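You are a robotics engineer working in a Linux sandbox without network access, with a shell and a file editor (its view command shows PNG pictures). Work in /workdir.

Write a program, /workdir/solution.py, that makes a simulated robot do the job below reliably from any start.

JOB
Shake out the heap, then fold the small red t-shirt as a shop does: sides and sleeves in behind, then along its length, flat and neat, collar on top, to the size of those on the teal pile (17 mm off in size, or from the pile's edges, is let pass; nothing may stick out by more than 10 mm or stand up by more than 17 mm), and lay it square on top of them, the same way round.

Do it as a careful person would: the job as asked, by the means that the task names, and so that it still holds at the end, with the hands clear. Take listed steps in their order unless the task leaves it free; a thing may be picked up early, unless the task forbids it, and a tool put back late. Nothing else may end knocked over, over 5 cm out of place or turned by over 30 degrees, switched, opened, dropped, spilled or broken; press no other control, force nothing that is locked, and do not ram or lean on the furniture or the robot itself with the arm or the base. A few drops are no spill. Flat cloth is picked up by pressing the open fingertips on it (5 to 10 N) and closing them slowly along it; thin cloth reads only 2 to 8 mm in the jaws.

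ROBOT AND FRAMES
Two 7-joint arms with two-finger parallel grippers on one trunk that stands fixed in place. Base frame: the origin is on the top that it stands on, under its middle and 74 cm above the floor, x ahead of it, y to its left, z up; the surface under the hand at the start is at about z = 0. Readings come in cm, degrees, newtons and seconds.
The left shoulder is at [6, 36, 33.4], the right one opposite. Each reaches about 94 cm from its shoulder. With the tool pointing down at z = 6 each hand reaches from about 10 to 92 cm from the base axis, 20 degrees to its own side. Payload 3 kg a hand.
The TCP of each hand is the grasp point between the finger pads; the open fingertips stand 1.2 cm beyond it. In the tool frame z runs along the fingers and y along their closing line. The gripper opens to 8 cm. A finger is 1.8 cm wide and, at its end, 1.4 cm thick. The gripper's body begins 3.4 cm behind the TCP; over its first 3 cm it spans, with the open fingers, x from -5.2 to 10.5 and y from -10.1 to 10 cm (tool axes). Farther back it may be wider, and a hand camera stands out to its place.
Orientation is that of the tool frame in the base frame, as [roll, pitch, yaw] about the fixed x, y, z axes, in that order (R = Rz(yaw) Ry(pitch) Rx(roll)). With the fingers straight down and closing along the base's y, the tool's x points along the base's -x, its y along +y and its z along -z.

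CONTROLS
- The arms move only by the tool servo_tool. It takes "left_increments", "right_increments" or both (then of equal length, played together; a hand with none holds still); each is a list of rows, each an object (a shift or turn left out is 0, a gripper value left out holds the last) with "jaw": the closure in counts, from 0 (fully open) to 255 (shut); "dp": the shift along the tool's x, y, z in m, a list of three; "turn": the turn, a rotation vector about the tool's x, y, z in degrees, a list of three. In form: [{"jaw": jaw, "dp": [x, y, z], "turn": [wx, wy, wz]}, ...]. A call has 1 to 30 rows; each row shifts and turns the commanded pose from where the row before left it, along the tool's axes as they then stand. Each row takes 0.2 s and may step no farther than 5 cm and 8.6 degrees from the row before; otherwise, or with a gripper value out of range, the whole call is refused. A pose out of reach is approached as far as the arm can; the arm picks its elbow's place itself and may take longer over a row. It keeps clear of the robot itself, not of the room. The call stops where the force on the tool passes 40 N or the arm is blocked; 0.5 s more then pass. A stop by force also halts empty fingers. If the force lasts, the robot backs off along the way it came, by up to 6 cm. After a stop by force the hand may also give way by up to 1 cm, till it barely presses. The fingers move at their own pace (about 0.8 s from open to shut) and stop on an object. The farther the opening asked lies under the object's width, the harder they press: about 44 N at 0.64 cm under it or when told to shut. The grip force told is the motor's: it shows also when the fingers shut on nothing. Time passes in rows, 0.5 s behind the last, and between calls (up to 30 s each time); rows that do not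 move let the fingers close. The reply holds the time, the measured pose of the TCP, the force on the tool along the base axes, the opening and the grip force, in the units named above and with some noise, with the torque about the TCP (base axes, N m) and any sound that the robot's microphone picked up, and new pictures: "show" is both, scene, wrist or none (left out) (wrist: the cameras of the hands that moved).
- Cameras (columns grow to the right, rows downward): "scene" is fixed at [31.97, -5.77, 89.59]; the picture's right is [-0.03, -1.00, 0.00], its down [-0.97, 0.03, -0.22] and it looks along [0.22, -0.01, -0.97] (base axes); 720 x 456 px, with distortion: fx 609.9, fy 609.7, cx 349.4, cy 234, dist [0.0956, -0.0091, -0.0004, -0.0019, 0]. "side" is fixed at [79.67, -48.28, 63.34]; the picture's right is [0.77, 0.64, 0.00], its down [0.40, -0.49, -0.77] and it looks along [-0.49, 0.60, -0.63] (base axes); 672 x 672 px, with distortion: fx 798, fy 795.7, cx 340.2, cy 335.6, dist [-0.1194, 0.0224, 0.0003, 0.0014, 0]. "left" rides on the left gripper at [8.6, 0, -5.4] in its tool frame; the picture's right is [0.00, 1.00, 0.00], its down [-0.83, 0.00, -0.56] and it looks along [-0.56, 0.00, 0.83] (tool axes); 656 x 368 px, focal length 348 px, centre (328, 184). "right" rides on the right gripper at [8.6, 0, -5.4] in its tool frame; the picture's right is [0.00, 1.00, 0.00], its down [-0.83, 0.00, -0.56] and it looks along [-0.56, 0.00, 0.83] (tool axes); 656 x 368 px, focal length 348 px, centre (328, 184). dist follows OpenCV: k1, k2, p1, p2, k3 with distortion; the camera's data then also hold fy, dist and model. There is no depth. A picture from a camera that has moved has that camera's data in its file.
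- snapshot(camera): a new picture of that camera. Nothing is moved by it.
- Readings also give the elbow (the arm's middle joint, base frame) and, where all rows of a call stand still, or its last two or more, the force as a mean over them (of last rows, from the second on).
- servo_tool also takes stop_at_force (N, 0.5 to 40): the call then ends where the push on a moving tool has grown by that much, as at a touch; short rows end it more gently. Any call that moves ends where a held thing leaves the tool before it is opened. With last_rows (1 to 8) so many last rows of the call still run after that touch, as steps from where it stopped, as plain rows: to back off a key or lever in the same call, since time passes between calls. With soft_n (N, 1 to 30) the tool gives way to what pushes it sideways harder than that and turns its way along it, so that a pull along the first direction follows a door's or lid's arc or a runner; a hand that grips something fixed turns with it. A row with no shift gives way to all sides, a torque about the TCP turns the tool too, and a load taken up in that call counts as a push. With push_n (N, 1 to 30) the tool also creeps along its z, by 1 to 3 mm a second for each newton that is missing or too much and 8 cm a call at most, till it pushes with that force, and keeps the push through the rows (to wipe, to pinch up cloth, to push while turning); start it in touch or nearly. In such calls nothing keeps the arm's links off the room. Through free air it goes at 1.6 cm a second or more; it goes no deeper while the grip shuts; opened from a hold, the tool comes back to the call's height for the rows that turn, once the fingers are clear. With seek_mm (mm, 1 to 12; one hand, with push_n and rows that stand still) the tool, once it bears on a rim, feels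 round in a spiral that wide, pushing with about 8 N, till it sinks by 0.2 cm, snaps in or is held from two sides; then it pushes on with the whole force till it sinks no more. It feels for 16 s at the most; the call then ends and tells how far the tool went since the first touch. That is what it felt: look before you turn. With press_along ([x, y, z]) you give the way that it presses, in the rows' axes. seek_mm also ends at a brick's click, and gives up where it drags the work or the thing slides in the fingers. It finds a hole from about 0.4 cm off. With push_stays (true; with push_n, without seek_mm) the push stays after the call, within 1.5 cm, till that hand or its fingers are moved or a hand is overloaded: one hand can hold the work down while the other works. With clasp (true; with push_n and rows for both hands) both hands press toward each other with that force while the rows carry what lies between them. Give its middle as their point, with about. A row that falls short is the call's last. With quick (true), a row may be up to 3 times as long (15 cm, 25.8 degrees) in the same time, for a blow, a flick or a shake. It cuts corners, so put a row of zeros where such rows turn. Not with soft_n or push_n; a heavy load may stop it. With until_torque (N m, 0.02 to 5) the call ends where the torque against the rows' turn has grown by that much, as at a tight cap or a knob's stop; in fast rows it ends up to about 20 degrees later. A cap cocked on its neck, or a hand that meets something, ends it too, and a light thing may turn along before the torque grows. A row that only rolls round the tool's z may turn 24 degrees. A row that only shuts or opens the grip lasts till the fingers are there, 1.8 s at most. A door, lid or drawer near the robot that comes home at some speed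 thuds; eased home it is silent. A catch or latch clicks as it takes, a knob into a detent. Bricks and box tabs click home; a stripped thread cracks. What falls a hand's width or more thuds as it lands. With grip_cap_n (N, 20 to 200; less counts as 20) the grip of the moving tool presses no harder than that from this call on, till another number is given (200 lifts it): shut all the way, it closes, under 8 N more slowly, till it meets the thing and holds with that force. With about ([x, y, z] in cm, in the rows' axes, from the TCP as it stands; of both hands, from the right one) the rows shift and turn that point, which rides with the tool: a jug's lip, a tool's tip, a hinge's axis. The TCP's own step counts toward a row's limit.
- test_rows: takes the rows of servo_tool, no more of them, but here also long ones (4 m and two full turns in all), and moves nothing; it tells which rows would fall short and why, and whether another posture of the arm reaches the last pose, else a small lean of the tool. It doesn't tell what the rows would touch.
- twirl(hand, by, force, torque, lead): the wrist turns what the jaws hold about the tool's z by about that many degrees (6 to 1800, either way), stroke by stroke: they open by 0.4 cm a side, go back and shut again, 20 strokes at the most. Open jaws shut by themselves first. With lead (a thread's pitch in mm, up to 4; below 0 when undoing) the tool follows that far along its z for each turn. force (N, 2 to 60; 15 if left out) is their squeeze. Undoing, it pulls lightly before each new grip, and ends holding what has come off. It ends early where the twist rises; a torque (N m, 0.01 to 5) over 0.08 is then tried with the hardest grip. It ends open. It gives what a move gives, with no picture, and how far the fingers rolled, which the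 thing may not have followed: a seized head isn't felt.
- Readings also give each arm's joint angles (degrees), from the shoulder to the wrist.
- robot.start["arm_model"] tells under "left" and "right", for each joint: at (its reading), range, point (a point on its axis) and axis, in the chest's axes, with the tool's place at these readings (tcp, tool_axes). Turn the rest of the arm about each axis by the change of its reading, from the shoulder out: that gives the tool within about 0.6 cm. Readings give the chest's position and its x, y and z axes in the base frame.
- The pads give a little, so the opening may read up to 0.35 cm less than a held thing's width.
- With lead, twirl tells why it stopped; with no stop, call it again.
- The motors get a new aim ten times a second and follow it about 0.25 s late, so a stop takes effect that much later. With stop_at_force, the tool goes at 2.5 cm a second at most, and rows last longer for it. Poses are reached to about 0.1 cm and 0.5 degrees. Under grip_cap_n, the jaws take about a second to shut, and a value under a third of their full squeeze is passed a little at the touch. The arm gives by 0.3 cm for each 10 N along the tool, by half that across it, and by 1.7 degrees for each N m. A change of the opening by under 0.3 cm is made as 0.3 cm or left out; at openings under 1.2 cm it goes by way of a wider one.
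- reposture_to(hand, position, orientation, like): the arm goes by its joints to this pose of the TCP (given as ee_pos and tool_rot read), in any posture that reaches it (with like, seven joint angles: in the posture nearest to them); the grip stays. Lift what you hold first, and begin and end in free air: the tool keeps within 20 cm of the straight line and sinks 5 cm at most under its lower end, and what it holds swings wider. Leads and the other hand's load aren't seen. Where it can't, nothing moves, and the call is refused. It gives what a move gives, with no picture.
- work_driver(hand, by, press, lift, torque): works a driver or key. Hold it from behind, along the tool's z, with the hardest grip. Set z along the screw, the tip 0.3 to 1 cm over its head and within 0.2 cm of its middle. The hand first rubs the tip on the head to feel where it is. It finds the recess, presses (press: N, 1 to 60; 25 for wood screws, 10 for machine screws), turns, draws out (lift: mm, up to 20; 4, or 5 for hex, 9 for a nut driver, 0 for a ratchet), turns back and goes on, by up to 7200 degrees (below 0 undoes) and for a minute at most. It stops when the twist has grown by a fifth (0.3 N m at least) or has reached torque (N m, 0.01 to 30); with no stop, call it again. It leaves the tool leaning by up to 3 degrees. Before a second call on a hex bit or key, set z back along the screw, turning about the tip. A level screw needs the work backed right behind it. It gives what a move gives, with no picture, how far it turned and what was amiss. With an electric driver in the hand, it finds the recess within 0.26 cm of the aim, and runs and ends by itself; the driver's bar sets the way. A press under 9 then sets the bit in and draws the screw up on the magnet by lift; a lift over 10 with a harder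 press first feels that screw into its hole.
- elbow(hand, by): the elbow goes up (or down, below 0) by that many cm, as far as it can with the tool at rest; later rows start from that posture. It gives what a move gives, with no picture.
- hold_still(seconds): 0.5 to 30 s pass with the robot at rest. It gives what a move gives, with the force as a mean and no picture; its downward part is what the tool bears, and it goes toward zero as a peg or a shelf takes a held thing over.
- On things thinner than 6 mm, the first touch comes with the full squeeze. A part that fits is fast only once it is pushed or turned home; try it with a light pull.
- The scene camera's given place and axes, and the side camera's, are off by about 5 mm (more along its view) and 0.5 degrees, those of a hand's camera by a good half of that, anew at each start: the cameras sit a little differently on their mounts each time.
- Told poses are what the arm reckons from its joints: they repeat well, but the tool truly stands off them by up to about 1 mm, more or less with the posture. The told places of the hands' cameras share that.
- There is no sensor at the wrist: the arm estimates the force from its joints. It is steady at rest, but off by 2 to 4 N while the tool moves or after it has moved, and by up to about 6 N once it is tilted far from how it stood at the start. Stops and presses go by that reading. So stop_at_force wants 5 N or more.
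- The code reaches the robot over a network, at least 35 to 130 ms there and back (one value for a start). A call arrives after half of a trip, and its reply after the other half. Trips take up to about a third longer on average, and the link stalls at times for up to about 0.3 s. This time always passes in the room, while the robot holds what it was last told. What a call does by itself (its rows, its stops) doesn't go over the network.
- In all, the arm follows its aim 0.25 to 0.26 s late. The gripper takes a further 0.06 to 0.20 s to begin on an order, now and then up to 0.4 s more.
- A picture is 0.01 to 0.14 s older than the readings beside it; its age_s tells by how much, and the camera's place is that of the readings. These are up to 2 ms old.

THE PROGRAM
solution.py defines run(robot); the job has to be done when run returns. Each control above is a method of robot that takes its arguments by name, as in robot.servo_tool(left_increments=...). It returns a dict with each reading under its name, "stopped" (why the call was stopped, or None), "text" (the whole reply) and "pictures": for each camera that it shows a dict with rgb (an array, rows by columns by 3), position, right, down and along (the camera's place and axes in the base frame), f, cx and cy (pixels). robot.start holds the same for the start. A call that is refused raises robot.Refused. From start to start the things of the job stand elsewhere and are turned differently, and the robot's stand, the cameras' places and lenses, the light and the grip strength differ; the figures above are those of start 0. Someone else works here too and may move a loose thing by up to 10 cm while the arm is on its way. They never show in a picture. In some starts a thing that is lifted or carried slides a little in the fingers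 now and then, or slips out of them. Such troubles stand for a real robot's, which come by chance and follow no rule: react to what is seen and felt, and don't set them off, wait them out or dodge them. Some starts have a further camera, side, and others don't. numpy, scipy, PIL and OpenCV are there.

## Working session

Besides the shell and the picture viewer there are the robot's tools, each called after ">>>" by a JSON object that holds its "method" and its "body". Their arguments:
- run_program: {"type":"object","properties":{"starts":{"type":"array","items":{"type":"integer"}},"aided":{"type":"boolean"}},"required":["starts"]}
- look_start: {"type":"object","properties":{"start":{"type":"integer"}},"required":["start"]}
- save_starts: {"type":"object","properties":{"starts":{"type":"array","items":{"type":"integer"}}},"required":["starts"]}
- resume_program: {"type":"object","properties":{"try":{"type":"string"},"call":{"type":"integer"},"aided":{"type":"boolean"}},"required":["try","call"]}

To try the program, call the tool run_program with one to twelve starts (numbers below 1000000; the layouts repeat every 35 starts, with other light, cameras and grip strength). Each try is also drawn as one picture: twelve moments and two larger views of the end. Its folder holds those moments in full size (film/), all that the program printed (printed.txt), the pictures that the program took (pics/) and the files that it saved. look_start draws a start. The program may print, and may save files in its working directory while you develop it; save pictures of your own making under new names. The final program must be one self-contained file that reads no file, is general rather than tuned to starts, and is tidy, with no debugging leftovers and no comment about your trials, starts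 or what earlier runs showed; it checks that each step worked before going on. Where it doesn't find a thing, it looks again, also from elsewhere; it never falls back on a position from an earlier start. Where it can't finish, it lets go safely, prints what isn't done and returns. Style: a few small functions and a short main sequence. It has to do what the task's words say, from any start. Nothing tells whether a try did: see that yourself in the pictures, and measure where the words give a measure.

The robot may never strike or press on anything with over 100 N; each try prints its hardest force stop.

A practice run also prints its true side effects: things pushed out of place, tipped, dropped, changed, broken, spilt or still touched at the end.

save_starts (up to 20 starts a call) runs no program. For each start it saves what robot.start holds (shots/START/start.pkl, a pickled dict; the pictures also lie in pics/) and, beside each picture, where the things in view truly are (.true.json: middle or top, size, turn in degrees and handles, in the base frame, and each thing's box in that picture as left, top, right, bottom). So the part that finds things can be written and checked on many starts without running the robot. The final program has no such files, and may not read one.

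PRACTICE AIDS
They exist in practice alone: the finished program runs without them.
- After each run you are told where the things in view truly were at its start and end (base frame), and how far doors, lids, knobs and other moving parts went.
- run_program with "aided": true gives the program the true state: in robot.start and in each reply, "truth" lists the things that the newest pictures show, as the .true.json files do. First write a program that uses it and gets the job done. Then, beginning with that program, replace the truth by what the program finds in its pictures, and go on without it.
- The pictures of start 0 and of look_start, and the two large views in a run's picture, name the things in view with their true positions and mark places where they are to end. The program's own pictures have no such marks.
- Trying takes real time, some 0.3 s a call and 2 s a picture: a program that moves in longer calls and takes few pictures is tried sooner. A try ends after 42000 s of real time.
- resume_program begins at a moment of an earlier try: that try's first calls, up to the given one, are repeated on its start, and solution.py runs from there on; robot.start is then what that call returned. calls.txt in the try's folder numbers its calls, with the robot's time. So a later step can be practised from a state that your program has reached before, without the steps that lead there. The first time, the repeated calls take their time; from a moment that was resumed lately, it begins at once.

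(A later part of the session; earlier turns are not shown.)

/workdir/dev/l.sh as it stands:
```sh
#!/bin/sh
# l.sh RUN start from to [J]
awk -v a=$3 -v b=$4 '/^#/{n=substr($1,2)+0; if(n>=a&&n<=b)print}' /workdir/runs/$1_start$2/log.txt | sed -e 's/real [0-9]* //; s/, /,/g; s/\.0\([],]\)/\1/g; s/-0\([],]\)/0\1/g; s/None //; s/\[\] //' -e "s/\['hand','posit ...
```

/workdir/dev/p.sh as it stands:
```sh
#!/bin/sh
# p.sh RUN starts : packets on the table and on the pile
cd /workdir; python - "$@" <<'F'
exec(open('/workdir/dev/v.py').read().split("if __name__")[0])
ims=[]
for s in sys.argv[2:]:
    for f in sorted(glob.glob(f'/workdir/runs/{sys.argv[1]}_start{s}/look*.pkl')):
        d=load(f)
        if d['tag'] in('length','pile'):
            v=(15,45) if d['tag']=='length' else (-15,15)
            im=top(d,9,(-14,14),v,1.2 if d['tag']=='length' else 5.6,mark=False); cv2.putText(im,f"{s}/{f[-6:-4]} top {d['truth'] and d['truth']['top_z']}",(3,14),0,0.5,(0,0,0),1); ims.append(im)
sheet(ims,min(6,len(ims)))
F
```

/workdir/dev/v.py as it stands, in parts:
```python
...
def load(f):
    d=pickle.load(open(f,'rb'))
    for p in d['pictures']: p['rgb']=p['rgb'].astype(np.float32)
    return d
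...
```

>>> {"method": "run_program", "body": {"starts": [284,290,293,296,298,299,300,307,310,313], "aided": true}}

```text
start 284: the program ran to its end; ended at 1150 s after 672 calls; force stops 0; side effects: none; picture: runs/038_start284/film.png
truly, at the start (base frame, cm): small red t-shirt middle [49.7, 8.1, 3.1], its own corners (two of the hem, then the upper outer ends) [[50.2, 11.5, 0.8], [48.4, 9.5, 0.1], [39.4, 7.0, 0.1], [59.8, 5.9, 0.2]], the middle of its top edge [49.2, 3.4, 0.2], 21% lying open; folded teal t-shirt middle [25.8, 16.4, 3.6], turned 167.0 degrees; folded teal t-shirt middle [26.2, 15.1, 1.5], turned 165.0 degrees; t-shirt tray middle [26.1, 15.8, 0.5], turned 166.0 degrees
truly, at the end (base frame, cm): small red t-shirt middle [25.1, 17.6, 5.9], its own corners (two of the hem, then the upper outer ends) [[28.1, 5.9, 5.3], [15.3, 11.8, 4.9], [23.6, 18.0, 6.4], [22.1, 15.1, 5.5]], the middle of its top edge [22.3, 5.9, 4.8], 29% lying open; folded teal t-shirt middle [25.8, 16.4, 3.6], turned 167.0 degrees; folded teal t-shirt middle [26.2, 15.1, 1.5], turned 165.0 degrees; t-shirt tray middle [26.1, 15.8, 0.5], turned 166.0 degrees
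Setback: the shirt is not square on the pile
The red shirt lies folded on the pile.

start 290: the program ran to its end; ended at 1182 s after 655 calls; force stops 1, the hardest at 40 N; side effects: none; picture: runs/038_start290/film.png
truly, at the start (base frame, cm): small red t-shirt middle [59.2, -4.3, 3.1], its own corners (two of the hem, then the upper outer ends) [[60.4, -1.2, 0.8], [58.2, -2.7, 0.1], [48.9, -3.1, 0.1], [68.5, -8.9, 0.2]], the middle of its top edge [57.6, -8.8, 0.2], 22% lying open; folded teal t-shirt middle [26.2, 22.0, 3.6], turned 124.0 degrees; folded teal t-shirt middle [25.5, 21.4, 1.5], turned 122.0 degrees; t-shirt tray middle [26.1, 21.4, 0.5], turned 123.0 degrees
truly, at the end (base frame, cm): small red t-shirt middle [28.2, 22.2, 5.8], its own corners (two of the hem, then the upper outer ends) [[22.8, 14.6, 5.1], [17.4, 27.5, 6.2], [23.7, 16.7, 6.0], [24.4, 23.1, 5.5]], the middle of its top edge [18.2, 15.7, 4.8], 31% lying open; folded teal t-shirt middle [26.6, 22.0, 3.6], turned 124.0 degrees; folded teal t-shirt middle [25.9, 21.3, 1.5], turned 122.0 degrees
Setback: the shirt is not square on the pile
Setback: the shirt is not square on the pile
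Not done: the red shirt does not lie neatly folded on the pile.

start 293: the program ran to its end; ended at 49 s after 19 calls; force stops 0; side effects: none; picture: runs/038_start293/film.png
truly, at the start (base frame, cm): small red t-shirt middle [21.4, 4.4, 3.1], its own corners (two of the hem, then the upper outer ends) [[24.7, 3.6, 0.8], [22.9, 5.6, 0.1], [21.0, 14.8, 0.1], [18.4, -5.6, 0.2]], the middle of its top edge [16.8, 5.2, 0.2], 21% lying open; folded teal t-shirt middle [44.8, 32.5, 3.6], turned 60.0 degrees; folded teal t-shirt middle [43.2, 32.3, 1.5], turned 57.0 degrees; t-shirt tray middle [44.1, 32.4, 0.5], turned 58.0 degrees
truly, at the end (base frame, cm): small red t-shirt middle [21.4, 4.4, 3.1], its own corners (two of the hem, then the upper outer ends) [[24.7, 3.6, 0.8], [22.9, 5.6, 0.1], [21.0, 14.8, 0.1], [18.4, -5.6, 0.2]], the middle of its top edge [16.8, 5.2, 0.2], 21% lying open; folded teal t-shirt middle [44.8, 32.5, 3.6], turned 60.0 degrees
Setback: there is no room on the table where both arms can fold the shirt
Not done: the red shirt does not lie neatly folded on the pile.

start 296: the program ran to its end; ended at 883 s after 520 calls; force stops 2, the hardest at 58 N; side effects: none; picture: runs/038_start296/film.png
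truly, at the start (base frame, cm): small red t-shirt middle [61.8, -2.4, 3.1], its own corners (two of the hem, then the upper outer ends) [[62.7, 0.9, 0.8], [60.7, -0.8, 0.1], [51.4, -2.3, 0.1], [71.6, -5.8, 0.2]], the middle of its top edge [60.8, -7.0, 0.2], 21% lying open; folded teal t-shirt middle [31.4, 15.9, 3.6], turned 131.0 degrees; folded teal t-shirt middle [30.5, 15.4, 1.5], turned 128.0 degrees; t-shirt tray middle [31.3, 15.2, 0.5], turned 130.0 degrees
truly, at the end (base frame, cm): small red t-shirt middle [53.7, -26.5, 0.5], its own corners (two of the hem, then the upper outer ends) [[42.4, -2.5, 0.6], [71.8, -6.8, 1.0], [67.6, -37.9, 0.5], [37.8, -37.9, 1.5]], the middle of its top edge [50.5, -46.2, 0.2], 92% lying open; folded teal t-shirt middle [31.4, 15.9, 3.6], turned 131.0 degrees
Setback: a move was cut short: stopped in row 9 (left hand): the arm was blocked; the commanded pose is now the measured one
Setback: the shirt does not come to lie flat
Not done: the red shirt does not lie neatly folded on the pile.

start 298: the program ran to its end; ended at 492 s after 275 calls; force stops 0; side effects: none; picture: runs/038_start298/film.png
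truly, at the start (base frame, cm): small red t-shirt middle [55.4, -9.1, 3.1], its own corners (two of the hem, then the upper outer ends) [[57.1, -6.1, 0.8], [54.7, -7.3, 0.1], [45.4, -6.3, 0.1], [64.0, -14.9, 0.2]], the middle of its top edge [53.2, -13.2, 0.2], 21% lying open; folded teal t-shirt middle [34.6, 17.3, 3.6], turned 142.0 degrees; folded teal t-shirt middle [34.3, 16.0, 1.5], turned 139.0 degrees; t-shirt tray middle [34.7, 16.6, 0.5], turned 141.0 degrees
truly, at the end (base frame, cm): small red t-shirt middle [43.6, -27.5, 1.4], its own corners (two of the hem, then the upper outer ends) [[37.2, -30.0, 0.6], [28.8, -27.4, 0.4], [43.4, -22.8, 0.1], [58.6, -22.5, 2.8]], the middle of its top edge [55.7, -18.1, 0.2], 52% lying open; folded teal t-shirt middle [34.6, 17.3, 3.6], turned 142.0 degrees
Setback: a move was cut short: stopped in row 7 (left hand): the arm was blocked (forearm on something outside); the commanded pose is now the measured one
Setback: a move was cut short: stopped (left hand): the arm was blocked; the commanded pose is now the measured one
Not done: the red shirt does not lie neatly folded on the pile.

start 299: the program ran to its end; ended at 904 s after 490 calls; force stops 2, the hardest at 51 N; side effects: none; picture: runs/038_start299/film.png
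truly, at the start (base frame, cm): small red t-shirt middle [52.1, -36.8, 3.1], its own corners (two of the hem, then the upper outer ends) [[55.3, -35.8, 0.8], [52.8, -35.0, 0.1], [46.8, -27.8, 0.1], [54.2, -46.9, 0.2]], the middle of its top edge [47.6, -38.2, 0.2], 22% lying open; folded teal t-shirt middle [55.6, 0.2, 3.6], turned 72.0 degrees; folded teal t-shirt middle [54.7, 0.7, 1.5], turned 69.0 degrees; t-shirt tray middle [54.9, -0.1, 0.5], turned 71.0 degrees
truly, at the end (base frame, cm): small red t-shirt middle [40.5, -14.8, 2.5], its own corners (two of the hem, then the upper outer ends) [[38.0, -12.3, 0.4], [45.4, -6.8, 0.8], [40.3, -15.5, 2.0], [44.8, -13.2, 0.8]], the middle of its top edge [35.1, -5.8, 0.4], 21% lying open; folded teal t-shirt middle [56.0, 0.4, 3.6], turned 72.0 degrees; folded teal t-shirt middle [55.1, 1.0, 1.5], turned 70.0 degrees
Setback: a move was cut short: stopped (right hand): the force on the tool passed its limit at 46 N (the readings are from after the stop); the commanded pose is now the measured one
Setback: a move was cut short: stopped in row 10 (left hand): the arm was blocked (forearm on something outside); the commanded pose is now the measured one
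Not done: the red shirt does not lie neatly folded on the pile.

start 300: the program ran to its end; ended at 378 s after 201 calls; force stops 1, the hardest at 49 N; side effects: none; picture: runs/038_start300/film.png
truly, at the start (base frame, cm): small red t-shirt middle [47.5, -5.1, 3.1], its own corners (two of the hem, then the upper outer ends) [[50.8, -6.0, 0.8], [49.1, -4.0, 0.1], [47.6, 5.3, 0.1], [44.1, -14.9, 0.2]], the middle of its top edge [42.9, -4.1, 0.2], 21% lying open; folded teal t-shirt middle [53.1, 28.4, 3.6], turned 65.0 degrees; folded teal t-shirt middle [52.2, 28.9, 1.5], turned 62.0 degrees; t-shirt tray middle [52.5, 28.2, 0.5], turned 63.0 degrees
truly, at the end (base frame, cm): small red t-shirt middle [53.7, 27.7, 5.9], its own corners (two of the hem, then the upper outer ends) [[41.8, 26.4, 5.1], [47.9, 32.6, 4.9], [47.4, 26.2, 6.4], [51.9, 33.0, 6.7]], the middle of its top edge [43.5, 33.3, 4.8], 28% lying open; folded teal t-shirt middle [53.1, 28.4, 3.6], turned 64.0 degrees; folded teal t-shirt middle [52.2, 28.9, 1.5], turned 62.0 degrees; t-shirt tray middle [52.5, 28.2, 0.5], turned 63.0 degrees
The red shirt lies folded on the pile.

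start 307: the program ran to its end; ended at 984 s after 548 calls; force stops 5, the hardest at 61 N; side effects: none; picture: runs/038_start307/film.png
truly, at the start (base frame, cm): small red t-shirt middle [47.9, 19.3, 3.1], its own corners (two of the hem, then the upper outer ends) [[51.2, 20.0, 0.8], [48.8, 21.0, 0.1], [43.3, 28.7, 0.1], [49.2, 9.0, 0.2]], the middle of its top edge [43.3, 18.2, 0.2], 21% lying open; folded teal t-shirt middle [39.8, 50.1, 3.6], turned 108.0 degrees; folded teal t-shirt middle [38.8, 49.1, 1.5], turned 105.0 degrees; t-shirt tray middle [39.5, 49.5, 0.5], turned 106.0 degrees
truly, at the end (base frame, cm): small red t-shirt middle [41.6, 49.7, 6.0], its own corners (two of the hem, then the upper outer ends) [[33.7, 41.3, 4.8], [32.5, 49.9, 5.2], [39.3, 45.1, 6.9], [40.3, 45.6, 6.2]], the middle of its top edge [31.6, 45.9, 4.8], 26% lying open; folded teal t-shirt middle [40.2, 49.9, 3.6], turned 107.0 degrees; folded teal t-shirt middle [39.2, 49.0, 1.5], turned 105.0 degrees; t-shirt tray middle [39.9, 49.3, 0.5], turned 106.0 degrees
Setback: the shirt does not come to lie flat
The red shirt lies folded on the pile.

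start 310: the program ran to its end; ended at 541 s after 258 calls; force stops 0; side effects: none; picture: runs/038_start310/film.png
truly, at the start (base frame, cm): small red t-shirt middle [51.5, -25.8, 3.1], its own corners (two of the hem, then the upper outer ends) [[54.9, -25.4, 0.8], [52.6, -24.2, 0.1], [47.8, -16.1, 0.1], [52.0, -36.2, 0.2]], the middle of its top edge [46.9, -26.5, 0.2], 21% lying open; folded teal t-shirt middle [57.3, 13.9, 3.6], turned 95.0 degrees; folded teal t-shirt middle [56.1, 12.9, 1.5], turned 93.0 degrees; t-shirt tray middle [56.8, 13.4, 0.5], turned 94.0 degrees
truly, at the end (base frame, cm): small red t-shirt middle [58.6, 14.0, 5.8], its own corners (two of the hem, then the upper outer ends) [[49.9, 9.6, 5.0], [50.7, 18.6, 5.3], [55.0, 10.2, 6.1], [56.9, 14.2, 5.8]], the middle of its top edge [46.5, 13.1, 4.8], 29% lying open; folded teal t-shirt middle [57.4, 14.1, 3.6], turned 96.0 degrees; folded teal t-shirt middle [56.2, 13.1, 1.5], turned 93.0 degrees; t-shirt tray middle [56.9, 13.6, 0.5], turned 95.0 degrees
The red shirt lies folded on the pile.

start 313: the program ran to its end; ended at 395 s after 203 calls; force stops 0; side effects: none; picture: runs/038_start313/film.png
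truly, at the start (base frame, cm): small red t-shirt middle [51.5, -10.1, 3.1], its own corners (two of the hem, then the upper outer ends) [[54.6, -8.7, 0.8], [52.0, -8.2, 0.1], [45.1, -1.8, 0.1], [54.9, -19.9, 0.2]], the middle of its top edge [47.3, -12.1, 0.2], 22% lying open; folded teal t-shirt middle [56.9, 18.8, 3.6], turned 71.0 degrees; folded teal t-shirt middle [56.0, 19.3, 1.5], turned 69.0 degrees; t-shirt tray middle [56.2, 18.6, 0.5], turned 70.0 degrees
truly, at the end (base frame, cm): small red t-shirt middle [58.2, 17.3, 5.9], its own corners (two of the hem, then the upper outer ends) [[48.5, 15.9, 4.9], [54.1, 25.2, 4.8], [54.2, 14.7, 6.2], [52.0, 19.0, 6.4]], the middle of its top edge [46.5, 21.7, 4.8], 30% lying open; folded teal t-shirt middle [56.9, 18.8, 3.6], turned 71.0 degrees; folded teal t-shirt middle [56.0, 19.3, 1.5], turned 69.0 degrees; t-shirt tray middle [56.2, 18.6, 0.5], turned 70.0 degrees
The red shirt lies folded on the pile.
```

```bash
cd /workdir; cp -r src dev/src_038; python dev/n.py 038; sh dev/p.sh 038 284 290 300 307 310 313
```

```text
284 P[-0.12] S9.0 S1.7 S1.7 H66:0>1F(59,1,-104) f7.2/13/12/41.5 S2.3 S0.6 H142:1>0>0(33,-33,36) f0.5/24/25/42.7 UP S0.5 H186:0>1F(59,1,-104) f0.5/20/19/43.0 dn side233 side253 LEN275 17.0x20.8 
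   PILE329 [[19.36 22.65] [18.15 20.85] [-2.01 -0.43 -1.26 0.18] [1.08 0.33 0.13 1.48] 0.6] top 7.7
   !!329 the shirt is not square on the pile
   P[0] S9.0 S1.0 H413:0>1F(57,3,-100) f1.1/18/20/42.5 UP S1.1 H456:1>1>0(55,5,-87) f0.5/24/19/42.4 UP S0.5 H499:0>1F(57,3,-100) f0.3/19/23/42.8 dn side550 side570 LEN592 18.0x20.9 
   PILE672 [[19.28 23.38] [18.5 22.05] [-1.45 -0.63 -0.76 0.77] [0.69 0.24 0.09 1.09] 1.1] top 8.0
290 P[-10.29[4.06-5.7]] MOVED 32 [ 4.1 -5.8] 0.0 P[-0.46] S9.0 S0.8 H91:1>0F(32,-19,1) f0.5/20/20/43.0 dn side140 side158 LEN182 17.9x21.3 
   PILE251 [[23.05 23.24] [21.35 21.9] [-2.58 0.23 1.75 1.2] [1.02 0.42 0.67 0.92] 0.6] top 7.6
   !!251 the shirt is not square on the pile
   P[-0.43] S9.0 S9.0 S9.0 S1.9 S2.1 S0.8 H456:1>0F(33,-18,1) f0.8/24/24/43.7 dn side507 side525 LEN551 17.8x21.2 
   PILE632 [[21.75 23.54] [19.7 22.25] [-2.26 -0.99 0.73 0.32] [1.98 0.27 0.08 1.02] 0.4] top 7.5
   !!632 the shirt is not square on the pile
   MOVED 647 [-3.8 5.7] 0.0
293 P[-21.89] !!17 there is no room on the table where
296 P[-0.64] S9.0 S0.9 H54:1>0F(34,-21,2) f0.3/18/20/43.0 dn side105 side123 LEN149 18.1x21.4 !!173 stopped in row 9 (left hand): the ar
   P[-0.33] S9.0 S1.8 S2.8 S2.2 S2.0 S2.4 S0.6 H446:0>1>1(72,-17,-140) f0.5/24/20/41.7 dn S0.6 H489:1>1>0(58,-3,-99) f0.6/19/19/43.3 dn !!518 the shirt does not come to lie flat
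298 P[-0.94] S9.0 S0.9 H53:1>0F(34,-21,2) f0.3/24/20/42.0 dn side104 side122 LEN146 18.4x21.8 !!170 stopped in row 7 (left hand): the ar
   P[-1.05] S9.0 S1.3 S1.6 H272:0>1>1(73,-13,-148) !!273 stopped (left hand): the arm was blo
299 P[-15.35[6.4919.97]] MOVED 28 [ 6.8 19.9] 0.0 P[-2.18] S9.0 S9.0 S9.0 !!108 stopped (right hand): the force on t
   P[-2.12] S9.0 S9.0 S1.5 S2.3 S0.9 H259:1>0F(37,-32,72) f1.0/22/17/42.8 dn S0.7 H307:0>1>1(62,-20,160) f0.3/19/18/42.7 UP S0.5 H349:1>0F(37,-32,72) f0.3/20/21/41.9 dn side405 side425 LEN445 18.2x20.8 !!467 stopped in row 10 (left hand): the a
   MOVED 484 [ -6.4 -19.7] 0.0
300 P[-1.02] S9.0 S0.8 H59:1>0F(17,1,-28) f0.5/20/24/43.1 dn side112 side130 LEN150 18.5x20.7 
   PILE201 [[19.05 22.54] [18.45 21.6] [0.03 0 0.14 0.43] [0.22 0.27 0.37 0.67] 0.5] top 7.9
307 P[-4.71[4.44-13.28]] MOVED 28 [ 4.5 -13.2] 0.0 P[0] S9.0 S9.0 S9.0 S9.0 S9.0 S1.8 S1.1 H233:0>1>1(60,-3,-181) f0.6/24/24/43.4 dn !!265 the shirt does not come to lie flat
   P[0] S0.6 H284:1>0F(30,-24,62) f0.5/20/24/42.8 UP S0.6 H332:0>0>1(42,17,-89) f0.6/20/20/42.8 UP S0.6 H374:1>0F(30,-24,62) f0.5/20/20/42.7 dn side436 side454 LEN474 16.6x20.7 
   PILE525 [[18.77 22.19] [17.95 20.85] [0.16 -0.14 0.29 -0.32] [0.28 0.3 0.53 1.05] 0.9] top 8.2
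   MOVED 537 [-4.1 13. ] 0.0 
   PILE548 [[18.75 22.34] [17.9 21.1] [0.34 -0.3 0.45 -0.33] [0.32 0.17 0.52 1.07] 1] top 8.2
310 P[-5.8[-0.796.96]] MOVED 29 [-0.8 6.9] 1.0 P[0] S9.0 S0.9 H88:1>0F(24,-2,-35) f0.7/24/22/43.1 dn side140 side158 LEN182 17.9x21.3 
   PILE237 [[20.51 23.72] [19.4 22.75] [-0.68 -0.52 0.73 0.53] [0.45 0.11 0.65 0.86] 0.8] top 7.8
   MOVED 248 [ 0.9 -6.7] 0.0 
   PILE258 [[20.48 23.82] [19.3 22.9] [-0.72 -0.49 0.65 0.66] [0.59 0.11 0.59 0.81] 0.7] top 7.8
313 P[-0.24] S9.0 S1.1 H53:1>0F(23,-2,-37) f0.6/24/19/43.4 dn side104 side122 LEN149 18.9x21.5 
   PILE203 [[19.71 23.64] [19.25 22.65] [0.39 -0.82 1.12 0.36] [0.36 0.27 0.11 0.72] 0.5] top 7.7
```

View /workdir/viz/a.jpg

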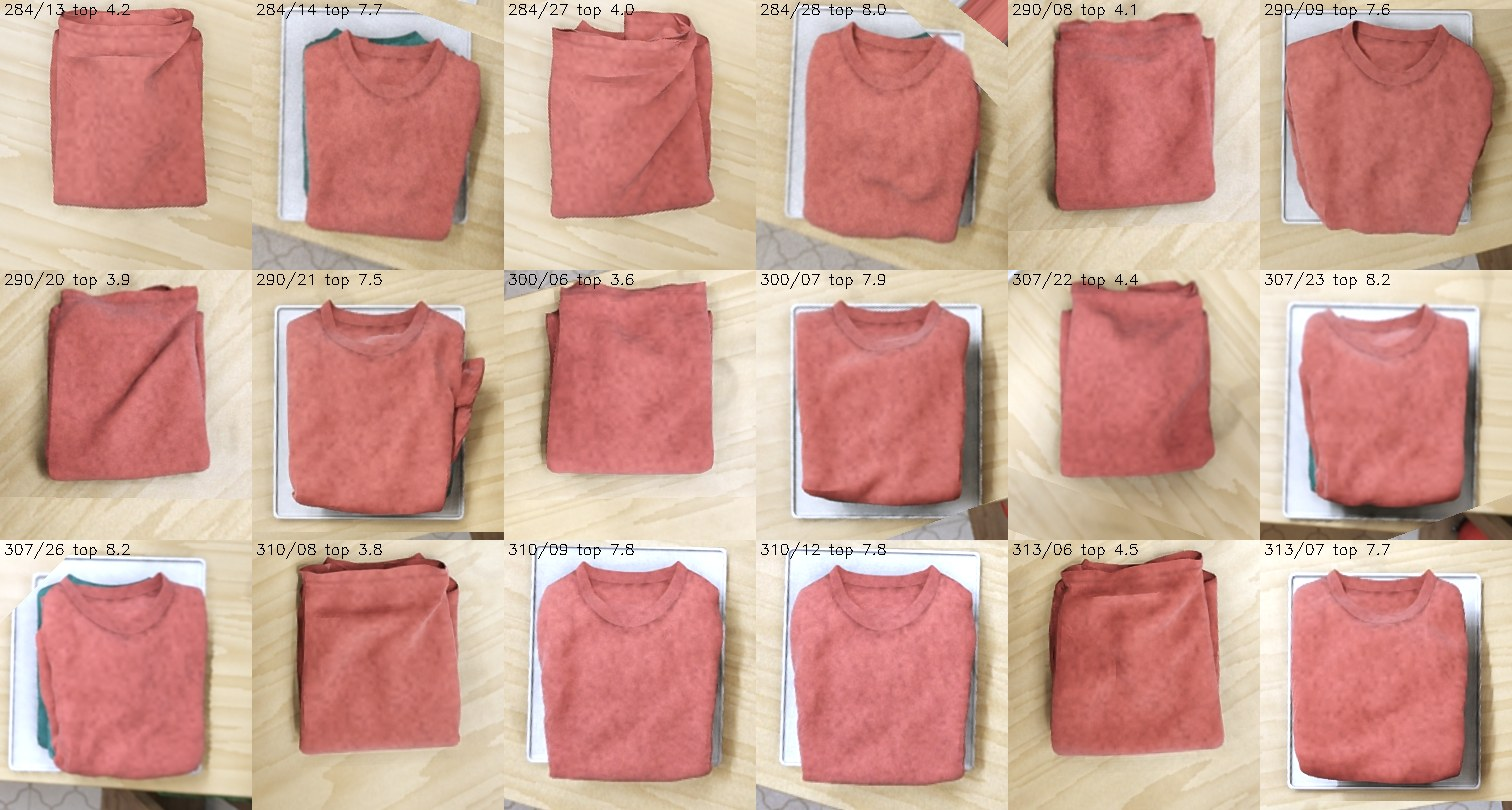

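```bash
cd /workdir; sh dev/l.sh 038 296 160 173 J; echo; sh dev/l.sh 038 298 160 170 J; echo;  sh dev/l.sh 038 299 458 467 J; echo;  sh dev/l.sh 038 299 104 108 J; echo; sh dev/l.sh 038 298 269 273 J; grep -h SHORT runs/038_start29[689]/log.txt | cut -c1-150 | head
```

```text
#160 l [56.6,-12.9,1.1,-88,0.4,-9.8] g4.53 r [57,-25.1,1,91.5,0.2,14.3] g4.44 ['push_n'] 4 servo J [40,50,3,94,9,30,-53] [-5,31,15,131,22,17,-104] E [28,17,48] [29,-36,56]
#161 l [56.6,-12.9,1,-88,0.6,-9.8] g4.51 r [57,-25.1,1,91.5,0.2,14.2] g4.44 ['push_n'] 6 servo J [40,50,3,93,9,30,-53] [-5,31,15,131,22,17,-104] E [28,16,48] [29,-36,56]
#162 l [58.8,-13,1.1,-88.2,0.4,-10] g0.85 r [59.2,-24.9,1,91.7,-0.1,14.4] g0.69 10 servo J [39,52,3,89,8,33,-54] [-4,33,14,127,20,20,-103] E [29,17,46] [30,-36,55]
#163 l [58.8,-12.8,1.7,-88.1,0.3,-9.9] g0.76 r [59.1,-24.9,1.6,91.7,-0.3,14.4] g0.53 1 servo J [39,51,3,89,8,33,-54] [-4,32,14,127,20,21,-103] E [29,17,47] [30,-36,56]
#167 l [69.9,-12.8,27.5,-88.6,0.7,-32] g0.74 r [70.2,-24.5,27.5,91.6,0,0.3] g0.35 15 servo J [20,42,18,73,19,50,-67] [9,20,1,98,0,62,-81] E [30,24,52] [24,-33,60]
#169 l [18,11.6,29.6,-48.7,-31,7.2] g0.69 r [25.8,2.8,29.4,131,-20.8,23.7] g0.35 30 servo J [27,-34,21,151,26,90,-14] [34,-21,18,146,46,57,-108] E [-5,38,64] [1,-36,66]
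#173 l [21.5,14.9,20.6,-49.2,-27.3,-0.9] g0.69 r [29.2,5.9,20.6,131.5,-5.2,19.8] g0.35 stopped in row 9 (left hand): the arm was blocked; the comma 23 servo J [77,-36,-39,165,-2,63,-1] [32,-7,28,148,39,28,-104] E [8,50,63] [7,-31,66]

#160 l [57.4,-14.2,1.6,-85.5,1.2,-13.8] g0.67 r [58.3,-26.3,1.6,94.5,-0.7,10] g0.78 1 servo J [39,50,5,92,12,28,-54] [1,31,8,129,17,21,-102] E [28,17,47] [29,-34,56]
#164 l [68.6,-13.5,27.8,-85.4,2.4,-31.9] g0.67 r [69.6,-25.2,27.9,94.7,0,0.1] g0.78 16 servo J [19,40,21,78,17,46,-62] [13,19,-4,100,1,62,-86] E [30,25,53] [24,-32,61]
#166 l [21.9,10.6,29.9,-37.9,-31.7,1] g0.64 r [31.3,3.5,29.9,142.1,-25.3,19.8] g0.75 28 servo J [23,-29,19,148,27,88,-8] [30,-10,15,135,39,65,-117] E [-3,37,65] [7,-33,66]
#170 l [23,11.9,23.8,-38,-23.4,-6.4] g0.64 r [32.4,4.7,23.8,141.8,-7.9,6.2] g0.75 stopped in row 7 (left hand): the arm was blocked (forearm o 23 servo J [75,-37,-33,162,3,61,9] [30,-5,24,137,16,48,-99] E [7,50,63] [9,-31,65]

#461 l [43.6,3.2,26.9,-19.6,-0.9,-31.6] g0.74 r [54.5,-0.7,26.8,160.5,0.1,-0.1] g0.78 16 servo J [-68,47,100,145,-36,32,39] [37,12,0,111,0,57,-124] E [22,53,56] [18,-27,63]
#463 l [52.6,29.7,28.9,-108.9,9.2,-30.9] g0.72 r [48.8,18.6,29.1,71.1,0,0.1] g0.51 16 servo J [-96,81,103,141,-58,63,-67] [57,27,-7,85,3,68,-21] E [11,68,40] [19,-18,58]
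#467 l [57.9,27.8,18.6,-109.3,2.8,-26.3] g0.71 r [54.2,16.5,18.7,70.9,1.3,3.8] g0.51 stopped in row 10 (left hand): the arm was blocked (forearm  21 servo J [-82,78,89,130,-64,60,-68] [53,35,-7,89,7,52,-28] E [19,65,40] [22,-17,55]

#104 l [42,20,47,0.2,-45.1,0] g2.43 r [42,-20,47,0,-23.1,-0.1] g2.4 repos J [22,0,-6,97,14,126,20] [46,-16,-22,110,4,105,25] E [14,34,65] [7,-39,66]
#105 l [42,20,47,0.2,-45.1,0.1] g2.43 r [42,-20,47,-0.1,-45,0] g2.4 repos J [22,0,-6,97,14,126,20] [22,0,-6,97,14,126,20] E [14,34,65] [14,-34,65]
#108 l [32.9,-11.5,34.8,-20.5,-6.8,13.1] g2.43 r [42.1,-20.1,46.9,-0.1,-45,0] g2.4 stopped (right hand): the force on the tool passed its limit repos J [57,8,4,102,-1,85,41] [22,0,-6,97,14,126,20] E [12,25,64] [14,-34,65]

#269 l [42,19.9,47,0,-44.9,-0.1] g3.94 r [42,-20,47.1,0,-23,0] g4.03 repos J [22,0,-6,97,14,126,20] [46,-16,-23,110,4,105,25] E [14,34,65] [7,-39,66]
#270 l [42,20,47,0,-44.8,0] g3.94 r [42,-20.1,47,0.2,-45.2,0] g4.03 repos J [22,0,-6,97,14,126,20] [22,0,-7,97,14,126,19] E [14,34,65] [14,-34,65]
#273 l [42.2,-1.2,23.5,-28.2,-6,11.9] g3.94 r [42,-20.2,47,0.2,-45.1,0] g4.03 stopped (left hand): the arm was blocked; the commanded pose repos J [38,8,10,119,-5,66,22] [22,0,-7,97,14,126,19] E [15,27,64] [14,-34,65]
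SHORT 138 serv l row 4 row 4: the arm is stretched; short by 0.6 cm and 0.0 degrees)
SHORT 139 test l row 1, 2 row 1: the arm is stretched; short by 2.1 cm and 0.0 degrees; no clear posture reaches the
SHORT 140 test l row 1, 2 row 1: the arm is stretched; short by 2.1 cm and 0.0 degrees; no clear posture reaches the
SHORT 205 test r row 8, 9 row 8: the arm would meet the other arm; short by 3.7 cm and 0.0 degrees; another posture 
SHORT 206 test r row 8, 9 row 8: the arm would meet the other arm; short by 3.9 cm and 0.0 degrees; another posture 
SHORT 207 test r row 8 row 8: the arm would meet the other arm; short by 4.1 cm and 0.0 degrees; another posture 
SHORT 208 test r row 8 row 8: the arm would meet the other arm; short by 3.2 cm and 0.0 degrees; another posture 
SHORT 137 serv l row 7 row 7: the arm is stretched; short by 0.8 cm and 0.0 degrees)
SHORT 55 test l row 3, 4 row 3: the arm would meet the other arm; short by 0.4 cm and 1.0 degrees; another posture 
SHORT 56 test l row 3, 4 row 3: the arm would meet the other arm; short by 0.4 cm and 0.0 degrees; another posture 
```

```bash
cd /workdir; sh dev/l.sh 038 290 194 232 J | cut -c1-260; grep -E "NOTE (pinched|over|put)" runs/038_start290/log.txt runs/038_start284/log.txt -h
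```

```text
#194 l [55.4,-11.4,0.9,-89.8,0.4,-10.1] g4.48 r [55.6,-23.4,1,90.6,0.3,14.1] g4.48 ['push_n'] 6 servo J [40,47,4,99,10,27,-56] [-4,30,16,134,23,15,-102] E [28,17,49] [29,-35,57]
#195 l [57.6,-11.4,0.9,-89.8,0.2,-10] g0.72 r [57.7,-23.4,1,90.5,0,14.2] g0.46 10 servo J [38,50,4,94,9,30,-57] [-3,32,14,129,21,18,-101] E [29,17,48] [30,-35,56]
#196 l [57.6,-11.3,1.5,-89.7,0.1,-9.9] g0.68 r [57.7,-23.3,1.7,90.5,-0.2,14.2] g0.23 1 servo J [38,49,4,94,9,31,-57] [-3,31,14,130,21,19,-100] E [29,18,48] [29,-35,56]
#197 l [55.1,-11.3,9.5,-89.6,0.1,-9.9] g2.39 r [55.2,-23.3,9.8,90.5,-0.2,14.2] g2.39 9 servo J [39,37,4,102,8,34,-54] [-4,16,17,137,21,26,-98] E [25,19,54] [22,-35,62]
#199 l [53.2,-7.8,17.9,-89.7,0.1,-9.9] g2.39 r [53.3,-19.7,17.9,90.4,-0.2,14.1] g2.39 3 servo J [37,23,5,111,9,40,-55] [-2,4,19,139,22,36,-92] E [21,24,59] [16,-34,64]
#200 l [55.5,-6.9,17.1,-89.8,-0.1,-14.1] g2.39 r [53.3,-19.8,17.9,90.5,-0.2,14.2] g2.39 repos J [36,24,4,111,16,37,-63] [-3,3,19,139,22,36,-92] E [22,24,59] [16,-34,64]
#201 l [55.5,-6.9,17.2,-89.8,0,-14] g2.39 r [55.6,-27.8,17.2,90.2,-0.3,14.2] g2.39 repos J [36,24,4,111,16,37,-63] [-8,6,14,137,21,38,-101] E [22,24,59] [17,-36,64]
#203 l [55.6,-11,2.1,-89.8,0,-14] g4.79 r [55.7,-23.8,2.1,90.4,0.2,13.8] g4.83 4 servo J [37,45,6,101,15,25,-62] [-4,28,16,134,21,17,-101] E [28,18,50] [28,-35,57]
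#204 l [55.6,-11.3,0.9,-89.8,0.4,-14] g4.79 r [55.6,-23.5,0.9,90.2,0.7,13.7] g4.79 ['push_n'] 7 servo J [37,47,6,100,15,24,-62] [-4,31,16,134,21,14,-101] E [28,18,49] [29,-35,57]
#205 l [55.6,-11.3,0.9,-89.8,0.5,-14] g4.79 r [55.6,-23.5,0.9,90.2,0.8,13.7] g4.79 ['push_n'] 4 servo J [37,47,6,100,15,24,-62] [-4,31,16,134,21,14,-101] E [28,18,49] [29,-35,57]
#206 l [57.9,-11.4,1,-89.9,0.4,-14] g0.76 r [58,-23.4,0.9,90.6,0.1,13.7] g0.72 10 servo J [36,49,6,96,14,26,-62] [-3,33,14,129,19,18,-100] E [29,18,48] [30,-35,56]
#207 l [57.9,-11.3,1.5,-89.8,0.4,-13.8] g0.72 r [58,-23.4,1.5,90.1,0.1,13.7] g0.34 1 servo J [36,49,6,96,14,27,-62] [-3,32,14,129,19,18,-99] E [29,18,48] [29,-35,56]
#211 l [68.9,-11.3,27,-89.8,-0.4,-32] g0.72 r [68.8,-23.1,27,90.3,-0.1,-0.2] g0.27 15 servo J [21,38,15,78,23,50,-71] [11,18,1,101,0,60,-78] E [29,25,53] [23,-32,61]
#215 l [18,13,28.9,-57.7,-23.2,17.3] g0.72 r [24.4,3,29,122.1,-25.5,31.8] g0.27 30 servo J [31,-33,22,151,17,90,-15] [32,-22,18,150,58,59,-108] E [-5,39,64] [1,-36,66]
#217 l [16.6,13.9,29.2,-56.7,-24.4,19.9] g0.72 r [23.1,4.1,29.3,123,-26,31.4] g0.27 1 servo J [32,-34,23,152,17,93,-13] [34,-22,19,149,59,58,-107] E [-6,39,64] [1,-36,66]
#221 l [34.2,25.2,7.5,-57.4,-17.4,-10.7] g0.68 r [40.4,15.6,7.3,123.1,4.3,9.1] g0.27 21 servo J [101,-13,-92,164,1,31,-47] [44,31,12,119,-11,21,-60] E [16,42,64] [22,-19,56]
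#224 l [35.4,26,14.9,-57.5,-16.6,-10.6] g2.96 r [41.7,16.4,14.9,123,4.2,9.2] g3.08 stopped in row 9 (left hand): the arm was blocked (forearm o 9 servo J [68,-26,-62,162,-13,47,-36] [41,24,15,117,-8,30,-63] E [9,48,64] [20,-21,59]
#226 l [36.7,22.2,18,-57.5,-16.7,-10.5] g2.96 r [43,12.5,17.9,123.1,4.1,9.3] g3.08 2 servo J [71,-27,-57,157,-9,51,-32] [36,17,16,122,-4,32,-68] E [9,48,64] [18,-24,61]
#227 l [36.7,22.2,18,-57.5,-16.7,-10.6] g2.96 r [40.6,-56,32,45,-0.1,-0.1] g3.08 repos J [71,-27,-57,158,-9,51,-32] [-28,-26,-1,145,-1,61,-74] E [9,48,64] [0,-33,65]
#228 l [29.1,5.5,24.2,-56.7,-17.3,26.7] g2.96 r [40.6,-56.1,32,45,-0.1,-0.1] g3.08 repos J [57,-2,-4,131,-2,83,-2] [-28,-26,-1,145,-1,61,-74] E [10,30,65] [0,-33,65]
#230 l [29.1,5.6,14.1,-57,-17.6,27.2] g1.98 r [40.6,-56,32,45,-0.1,-0.1] g3.08 3 servo J [56,9,-3,135,-2,69,-2] [-28,-26,-1,145,-1,61,-74] E [14,25,63] [0,-33,65]
#232 l [29.1,5.5,9.3,-57.4,-17.5,26.8] g1.98 r [40.6,-56,32,45,-0.1,-0.1] g3.08 6 servo J [52,15,2,135,-2,62,-2] [-28,-26,-1,145,-1,61,-74] E [16,23,62] [0,-33,65]
NOTE pinched 209 z [1.52 1.52] tilt [14 14] [[-1.5 18.2 0.6] [2.3 16 0.4] [-1.5 6.6 1.5] [3 11.4 1.3] [-0.6 17.9 0.2]]
NOTE over 219 z [29.19 29.25] tilt [31 41] [[-9.6 1.6 9.8] [11.6 2.5 11.9] [3.1 1 14.9] [-2.1 2.1 10.3] [2.2 -3.2 8.8]]
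NOTE put 223 z [7.49 7.34] tilt [20 10] [[-10.6 -16 1.7] [11.6 -12.9 2.4] [2.5 -12.8 5.6] [-1.3 -16 6.4] [1.6 -19.8 4.8]]
NOTE pinched 588 z [1.66 1.73] tilt [14 10] [[-1.4 17.7 0.8] [3.7 16.8 0.7] [-6 8.9 1.1] [4.1 9 1.1] [0.8 17.9 0.2]]
NOTE over 598 z [29.15 29.15] tilt [34 44] [[-1.7 1.9 11.6] [10.3 2.3 11.9] [-2.3 -0.4 15.2] [4.7 0.5 18.5] [2.2 -3 9.2]]
NOTE put 602 z [7.43 7.34] tilt [20 10] [[-3.7 -15.2 5] [9.4 -12.2 6.6] [-2.2 -13.7 6.5] [2.6 -9.4 5.5] [0.6 -18.4 4.8]]
NOTE pinched 291 z [1.71 1.54] tilt [14 14] [[-0.3 -18.3 0.2] [-2.7 -18 0.3] [0.9 -9.3 0.8] [3.4 -6.9 1.6] [0.6 -16.9 0.2]]
NOTE over 299 z [28.93 28.97] tilt [45 10] [[2.2 -1 8.3] [-7.4 -1.1 8.8] [-0.7 1.8 16.2] [4.4 0.5 18.5] [-0.3 2.2 9.5]]
NOTE put 303 z [7.39 7.45] tilt [45 20] [[2.4 18.6 5.2] [-10.2 16.5 5] [-1.9 11.3 7.5] [3.9 9.4 6.5] [-1.5 17.8 5]]
NOTE pinched 634 z [1.54 1.54] tilt [14 14] [[-0.5 -18.6 0.2] [-4.2 -15.7 1.9] [-1.4 -4.9 1.3] [-3.7 -7.8 2.5] [-0.1 -16.3 0.2]]
NOTE over 642 z [28.74 28.81] tilt [45 10] [[3.8 0.7 8.6] [-8.7 -0.6 10.9] [-2 0.9 20.7] [-3.7 -0.9 17.4] [-0.4 2.3 9.4]]
NOTE put 646 z [7.37 7.44] tilt [45 20] [[4.3 17.4 5.6] [-9.4 14.4 4.8] [-2.7 6.7 6.7] [-3.3 10 5.5] [-1.7 18.4 4.8]]
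```

```bash
cd /workdir; grep -h REFUSED runs/038_start29[89]/log.txt | cut -c1-250; grep -c REFUSED runs/038*/log.txt | tr '\n' ' '; sed -n 173,174p runs/038_start296/calls.txt | cut -c1-300; ls runs/038_start299/film | tr '\n' ' '; python - <<'F'
import pickle,numpy as np
for s in (10,16,18,19,4,0):
    p=pickle.load(open(f'/workdir/shots/{s}/start.pkl','rb'))['pictures']; print(s,{k:np.round(v['position']).tolist() for k,v in p.items() if k[0]=='s'})
F
grep -h "outside" runs/0[23]*/log.txt | wc -l; grep  "blocked" runs/03[3-8]*/log.txt | sed 's/real.*clk [0-9.]*//; s/ F\[[^]]*\]//g; s/log.txt//; s/stopped.*hand)//' | cut -c6-230
```

```text
runs/038_start284/log.txt:0 runs/038_start290/log.txt:0 runs/038_start293/log.txt:0 runs/038_start296/log.txt:0 runs/038_start298/log.txt:0 runs/038_start299/log.txt:0 runs/038_start300/log.txt:0 runs/038_start307/log.txt:0 runs/038_start310/log.txt:0 runs/038_start313/log.txt:0 173 316.9 s servo_tool
174 317.0 s test_rows
00_0s.png 01_52s.png 02_78s.png 03_133s.png 04_172s.png 05_220s.png 06_282s.png 07_353s.png 08_440s.png 09_606s.png 10_752s.png 11_904s.png 10 {'scene': [81.0, -4.0, 88.0], 'side': [21.0, 54.0, 58.0]}
16 {'scene': [52.0, -1.0, 94.0], 'side': [108.0, 37.0, 58.0]}
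18 {'scene': [78.0, 8.0, 92.0], 'side': [149.0, 23.0, 74.0]}
19 {'scene': [51.0, -37.0, 90.0], 'side': [117.0, -36.0, 94.0]}
4 {'scene': [61.0, -9.0, 95.0], 'side': [138.0, 55.0, 80.0]}
0 {'scene': [32.0, -6.0, 90.0], 'side': [80.0, -48.0, 63.0]}
6
035_start212/:#33  l [21.7, -27.4, 1.4, 7.7, -28.6, -3.7] g3.94 r [62.6, -22.2, 1.2, 188.0, 25.8, 3.5] g3.98 : the arm was blocked (arm near  [] 9 servo J [48, 52, 26, 95, 11, 46, 65] [24, 38, -13, 131, -17, -16, -154] E [23,
035_start212/:#34  l [21.7, -27.4, 1.5, 7.7, -28.6, -3.7] g3.94 r [62.6, -22.1, 2.1, 188.0, 25.8, 3.5] g3.98 : the arm was blocked (arm near  [] 2 servo J [48, 52, 26, 95, 11, 46, 65] [24, 37, -13, 132, -18, -15, -154] E [23,
035_start212/:#35  l [21.7, -27.4, 1.5, 7.7, -28.6, -3.7] g3.94 r [62.6, -22.1, 2.1, 188.0, 25.8, 3.5] g3.98 : the arm was blocked (arm near  [] 4 servo J [48, 52, 26, 95, 11, 46, 65] [25, 37, -14, 132, -19, -15, -153] E [23,
035_start212/:#36  l [21.7, -27.4, 1.5, 7.7, -28.6, -3.7] g3.94 r [62.6, -22.1, 2.0, 188.0, 25.7, 3.5] g3.98 : the arm was blocked (arm near the other ['hand', 'position', 'orientation', 'like'] 0 repos J [48, 52, 26, 95, 11,
035_start212/:NOTE setback 36 a move was cut short: : the arm was blocked (arm near the other arm); the commanded pose is now the measured one top 
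035_start225/:#109  l [35.0, 13.8, 5.0, -9.2, 18.8, 27.2] g0.24 r [48.9, 11.9, 5.1, 171.0, -2.9, 0.6] g0.21 : the arm was blocked (arm near  [] 30 servo J [-37, 75, 80, 149, -99, 104, 102] [-3, 64, 61, 99, -62, 60, -90] E [36
035_start225/:NOTE setback 109 a move was cut short: : the arm was blocked (arm near the other arm); the commanded pose is now the measured one top 
035_start235/:#155  l [26.1, -24.5, 4.6, -10.5, 25.3, -4.9] g2.39 r [39.8, -27.6, 4.5, 169.4, -0.2, -0.1] g2.39 : the arm was blocked (arm near  [] 9 servo J [110, 45, -36, 115, -2, 19, 76] [1, 9, 10, 164, -11, 8, -148] E [1,
035_start235/:#173  l [43.5, -6.9, 1.0, -194.6, -13.4, 3.2] g3.82 r [31.6, -3.8, 1.1, -14.7, 13.1, -3.7] g3.8 : the arm was blocked (arm near  [] 10 servo J [12, 47, 36, 110, -27, 46, -132] [67, 22, -18, 149, -54, 7, 118] E [
035_start235/:#182  l [43.5, -6.9, 1.0, -194.7, -13.3, 2.8] g3.49 r [31.6, -3.8, 1.0, -14.4, 13.3, -4.0] g3.8 : the arm was blocked (arm near  [] 10 servo J [12, 47, 36, 110, -27, 45, -132] [68, 23, -19, 149, -53, 7, 118] E [
038_start290/:#224  l [35.4, 26.0, 14.9, -57.5, -16.6, -10.6] g2.96 r [41.7, 16.4, 14.9, 123.0, 4.2, 9.2] g3.08 : the arm was blocked (forearm o [] 9 servo J [68, -26, -62, 162, -13, 47, -36] [41, 24, 15, 117, -8, 30, -63] E 
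038_start290/:#574  l [56.3, -12.0, 1.0, -87.3, 0.9, -14.1] g3.27 r [56.9, -24.0, 1.0, 92.4, 0.1, 9.8] g3.23 : the arm was blocked (forearm o [] 10 servo J [38, 48, 6, 98, 14, 24, -59] [7, 30, 6, 131, 21, 18, -101] E [28, 18,
038_start290/:#585  l [56.2, -12.0, 0.9, -87.4, 1.5, -14.0] g3.19 r [56.9, -24.0, 1.0, 92.7, 0.3, 9.8] g3.27 : the arm was blocked (arm near  [] 10 servo J [38, 48, 5, 99, 14, 24, -58] [5, 30, 7, 131, 20, 17, -100] E [28, 17,
038_start290/:#603  l [35.5, 26.1, 12.7, -57.9, -16.0, -10.0] g3.0 r [41.7, 16.4, 12.8, 122.8, 4.1, 9.2] g3.0 : the arm was blocked (forearm o [] 9 servo J [74, -24, -69, 162, -15, 42, -36] [44, 26, 11, 117, -6, 28, -64] E [1
038_start290/:#605  l [35.4, 26.0, 14.1, -57.7, -16.5, -10.0] g3.0 r [41.7, 16.5, 14.2, 122.8, 4.1, 9.2] g3.0 : the arm was blocked (forearm o [] 1 servo J [68, -24, -61, 162, -11, 45, -38] [44, 25, 12, 117, -6, 29, -64] E [9
038_start296/:#173  l [21.5, 14.9, 20.6, -49.2, -27.3, -0.9] g0.69 r [29.2, 5.9, 20.6, 131.5, -5.2, 19.8] g0.35 : the arm was blocked; the comma [] 23 servo J [77, -36, -39, 165, -2, 63, -1] [32, -7, 28, 148, 39, 28, -104] E 
038_start296/:NOTE setback 173 a move was cut short: : the arm was blocked; the commanded pose is now the measured one top 
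038_start296/:#175  l [21.6, 15.0, 20.4, -48.8, -27.1, -0.6] g0.69 r [29.2, 5.9, 20.5, 131.6, -5.3, 19.9] g0.35 : the arm was blocked (upper arm [] 13 servo J [80, -37, -43, 165, -5, 63, 2] [32, -7, 28, 148, 39, 28, -104] E [
038_start296/:#176  l [21.5, 15.0, 20.7, -48.9, -27.2, -0.1] g3.98 r [29.2, 5.8, 21.0, 131.6, -5.3, 19.9] g3.93 : the arm was blocked (forearm o [] 9 servo J [80, -38, -43, 165, -5, 64, 2] [32, -7, 28, 148, 39, 29, -104] E [9
038_start296/:#178  l [22.4, 14.2, 21.0, -49.1, -27.2, 0.4] g3.98 r [29.1, 5.7, 21.4, 131.6, -5.3, 19.9] g3.93 : the arm was blocked (forearm o [] 2 servo J [82, -35, -43, 162, -4, 64, 1] [32, -8, 28, 148, 39, 30, -104] E [10
038_start298/:#170  l [23.0, 11.9, 23.8, -38.0, -23.4, -6.4] g0.64 r [32.4, 4.7, 23.8, 141.8, -7.9, 6.2] g0.75 : the arm was blocked (forearm o [] 23 servo J [75, -37, -33, 162, 3, 61, 9] [30, -5, 24, 137, 16, 48, -99] E [7, 
038_start298/:NOTE setback 170 a move was cut short: : the arm was blocked (forearm on something outside); the commanded pose is now the measured one top 
038_start298/:#172  l [23.0, 11.9, 23.7, -38.1, -23.4, -6.2] g0.64 r [32.4, 4.6, 23.8, 141.8, -7.9, 6.2] g0.75 : the arm was blocked; the comma [] 13 servo J [76, -37, -34, 162, 2, 61, 10] [30, -5, 24, 137, 16, 48, -99] E [7,
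038_start298/:#173  l [22.8, 11.9, 24.0, -38.4, -23.5, -5.4] g3.94 r [32.3, 4.6, 24.4, 141.8, -7.9, 6.2] g3.94 : the arm was blocked (forearm o [] 9 servo J [75, -38, -34, 162, 2, 62, 10] [30, -6, 24, 137, 16, 49, -99] E [7, 
038_start298/:#175  l [22.7, 11.1, 24.4, -38.7, -23.5, -4.3] g3.94 r [32.4, 4.6, 24.8, 141.7, -7.9, 6.3] g3.94 : the arm was blocked (forearm o [] 2 servo J [76, -36, -33, 160, 3, 63, 11] [30, -6, 24, 137, 16, 50, -99] E [7, 
038_start298/:#273  l [42.2, -1.2, 23.5, -28.2, -6.0, 11.9] g3.94 r [42.0, -20.2, 47.0, 0.2, -45.1, -0.0] g4.03 : the arm was blocked; the commanded pose ['hand', 'position', 'orientation', 'like'] 0 repos J [38, 8, 10, 119, 
038_start298/:NOTE setback 273 a move was cut short: : the arm was blocked; the commanded pose is now the measured one top 
038_start299/:#109  l [33.0, -11.4, 34.8, -20.3, -6.9, 13.0] g2.43 r [42.1, -20.1, 47.0, -0.0, -44.9, -0.1] g2.4 : the arm was blocked (arm near the other ['hand', 'position', 'orientation', 'like'] 0 repos J [57, 8, 4, 102, 
038_start299/:#467  l [57.9, 27.8, 18.6, -109.3, 2.8, -26.3] g0.71 r [54.2, 16.5, 18.7, 70.9, 1.3, 3.8] g0.51 : the arm was blocked (forearm  [] 21 servo J [-82, 78, 89, 130, -64, 60, -68] [53, 35, -7, 89, 7, 52, -28] E [19, 
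038_start299/:NOTE setback 467 a move was cut short: : the arm was blocked (forearm on something outside); the commanded pose is now the measured one top 
```

```bash
cd /workdir; python - <<'F'
import pickle,numpy as np,cv2
ims=[cv2.resize(pickle.load(open(f'/workdir/shots/{s}/start.pkl','rb'))['pictures']['side']['rgb'][:,:,::-1],(500,500)) for s in (16,18,19)]
cv2.imwrite('viz/a.jpg',np.hstack(ims))
F
```

```text
(no output)
```

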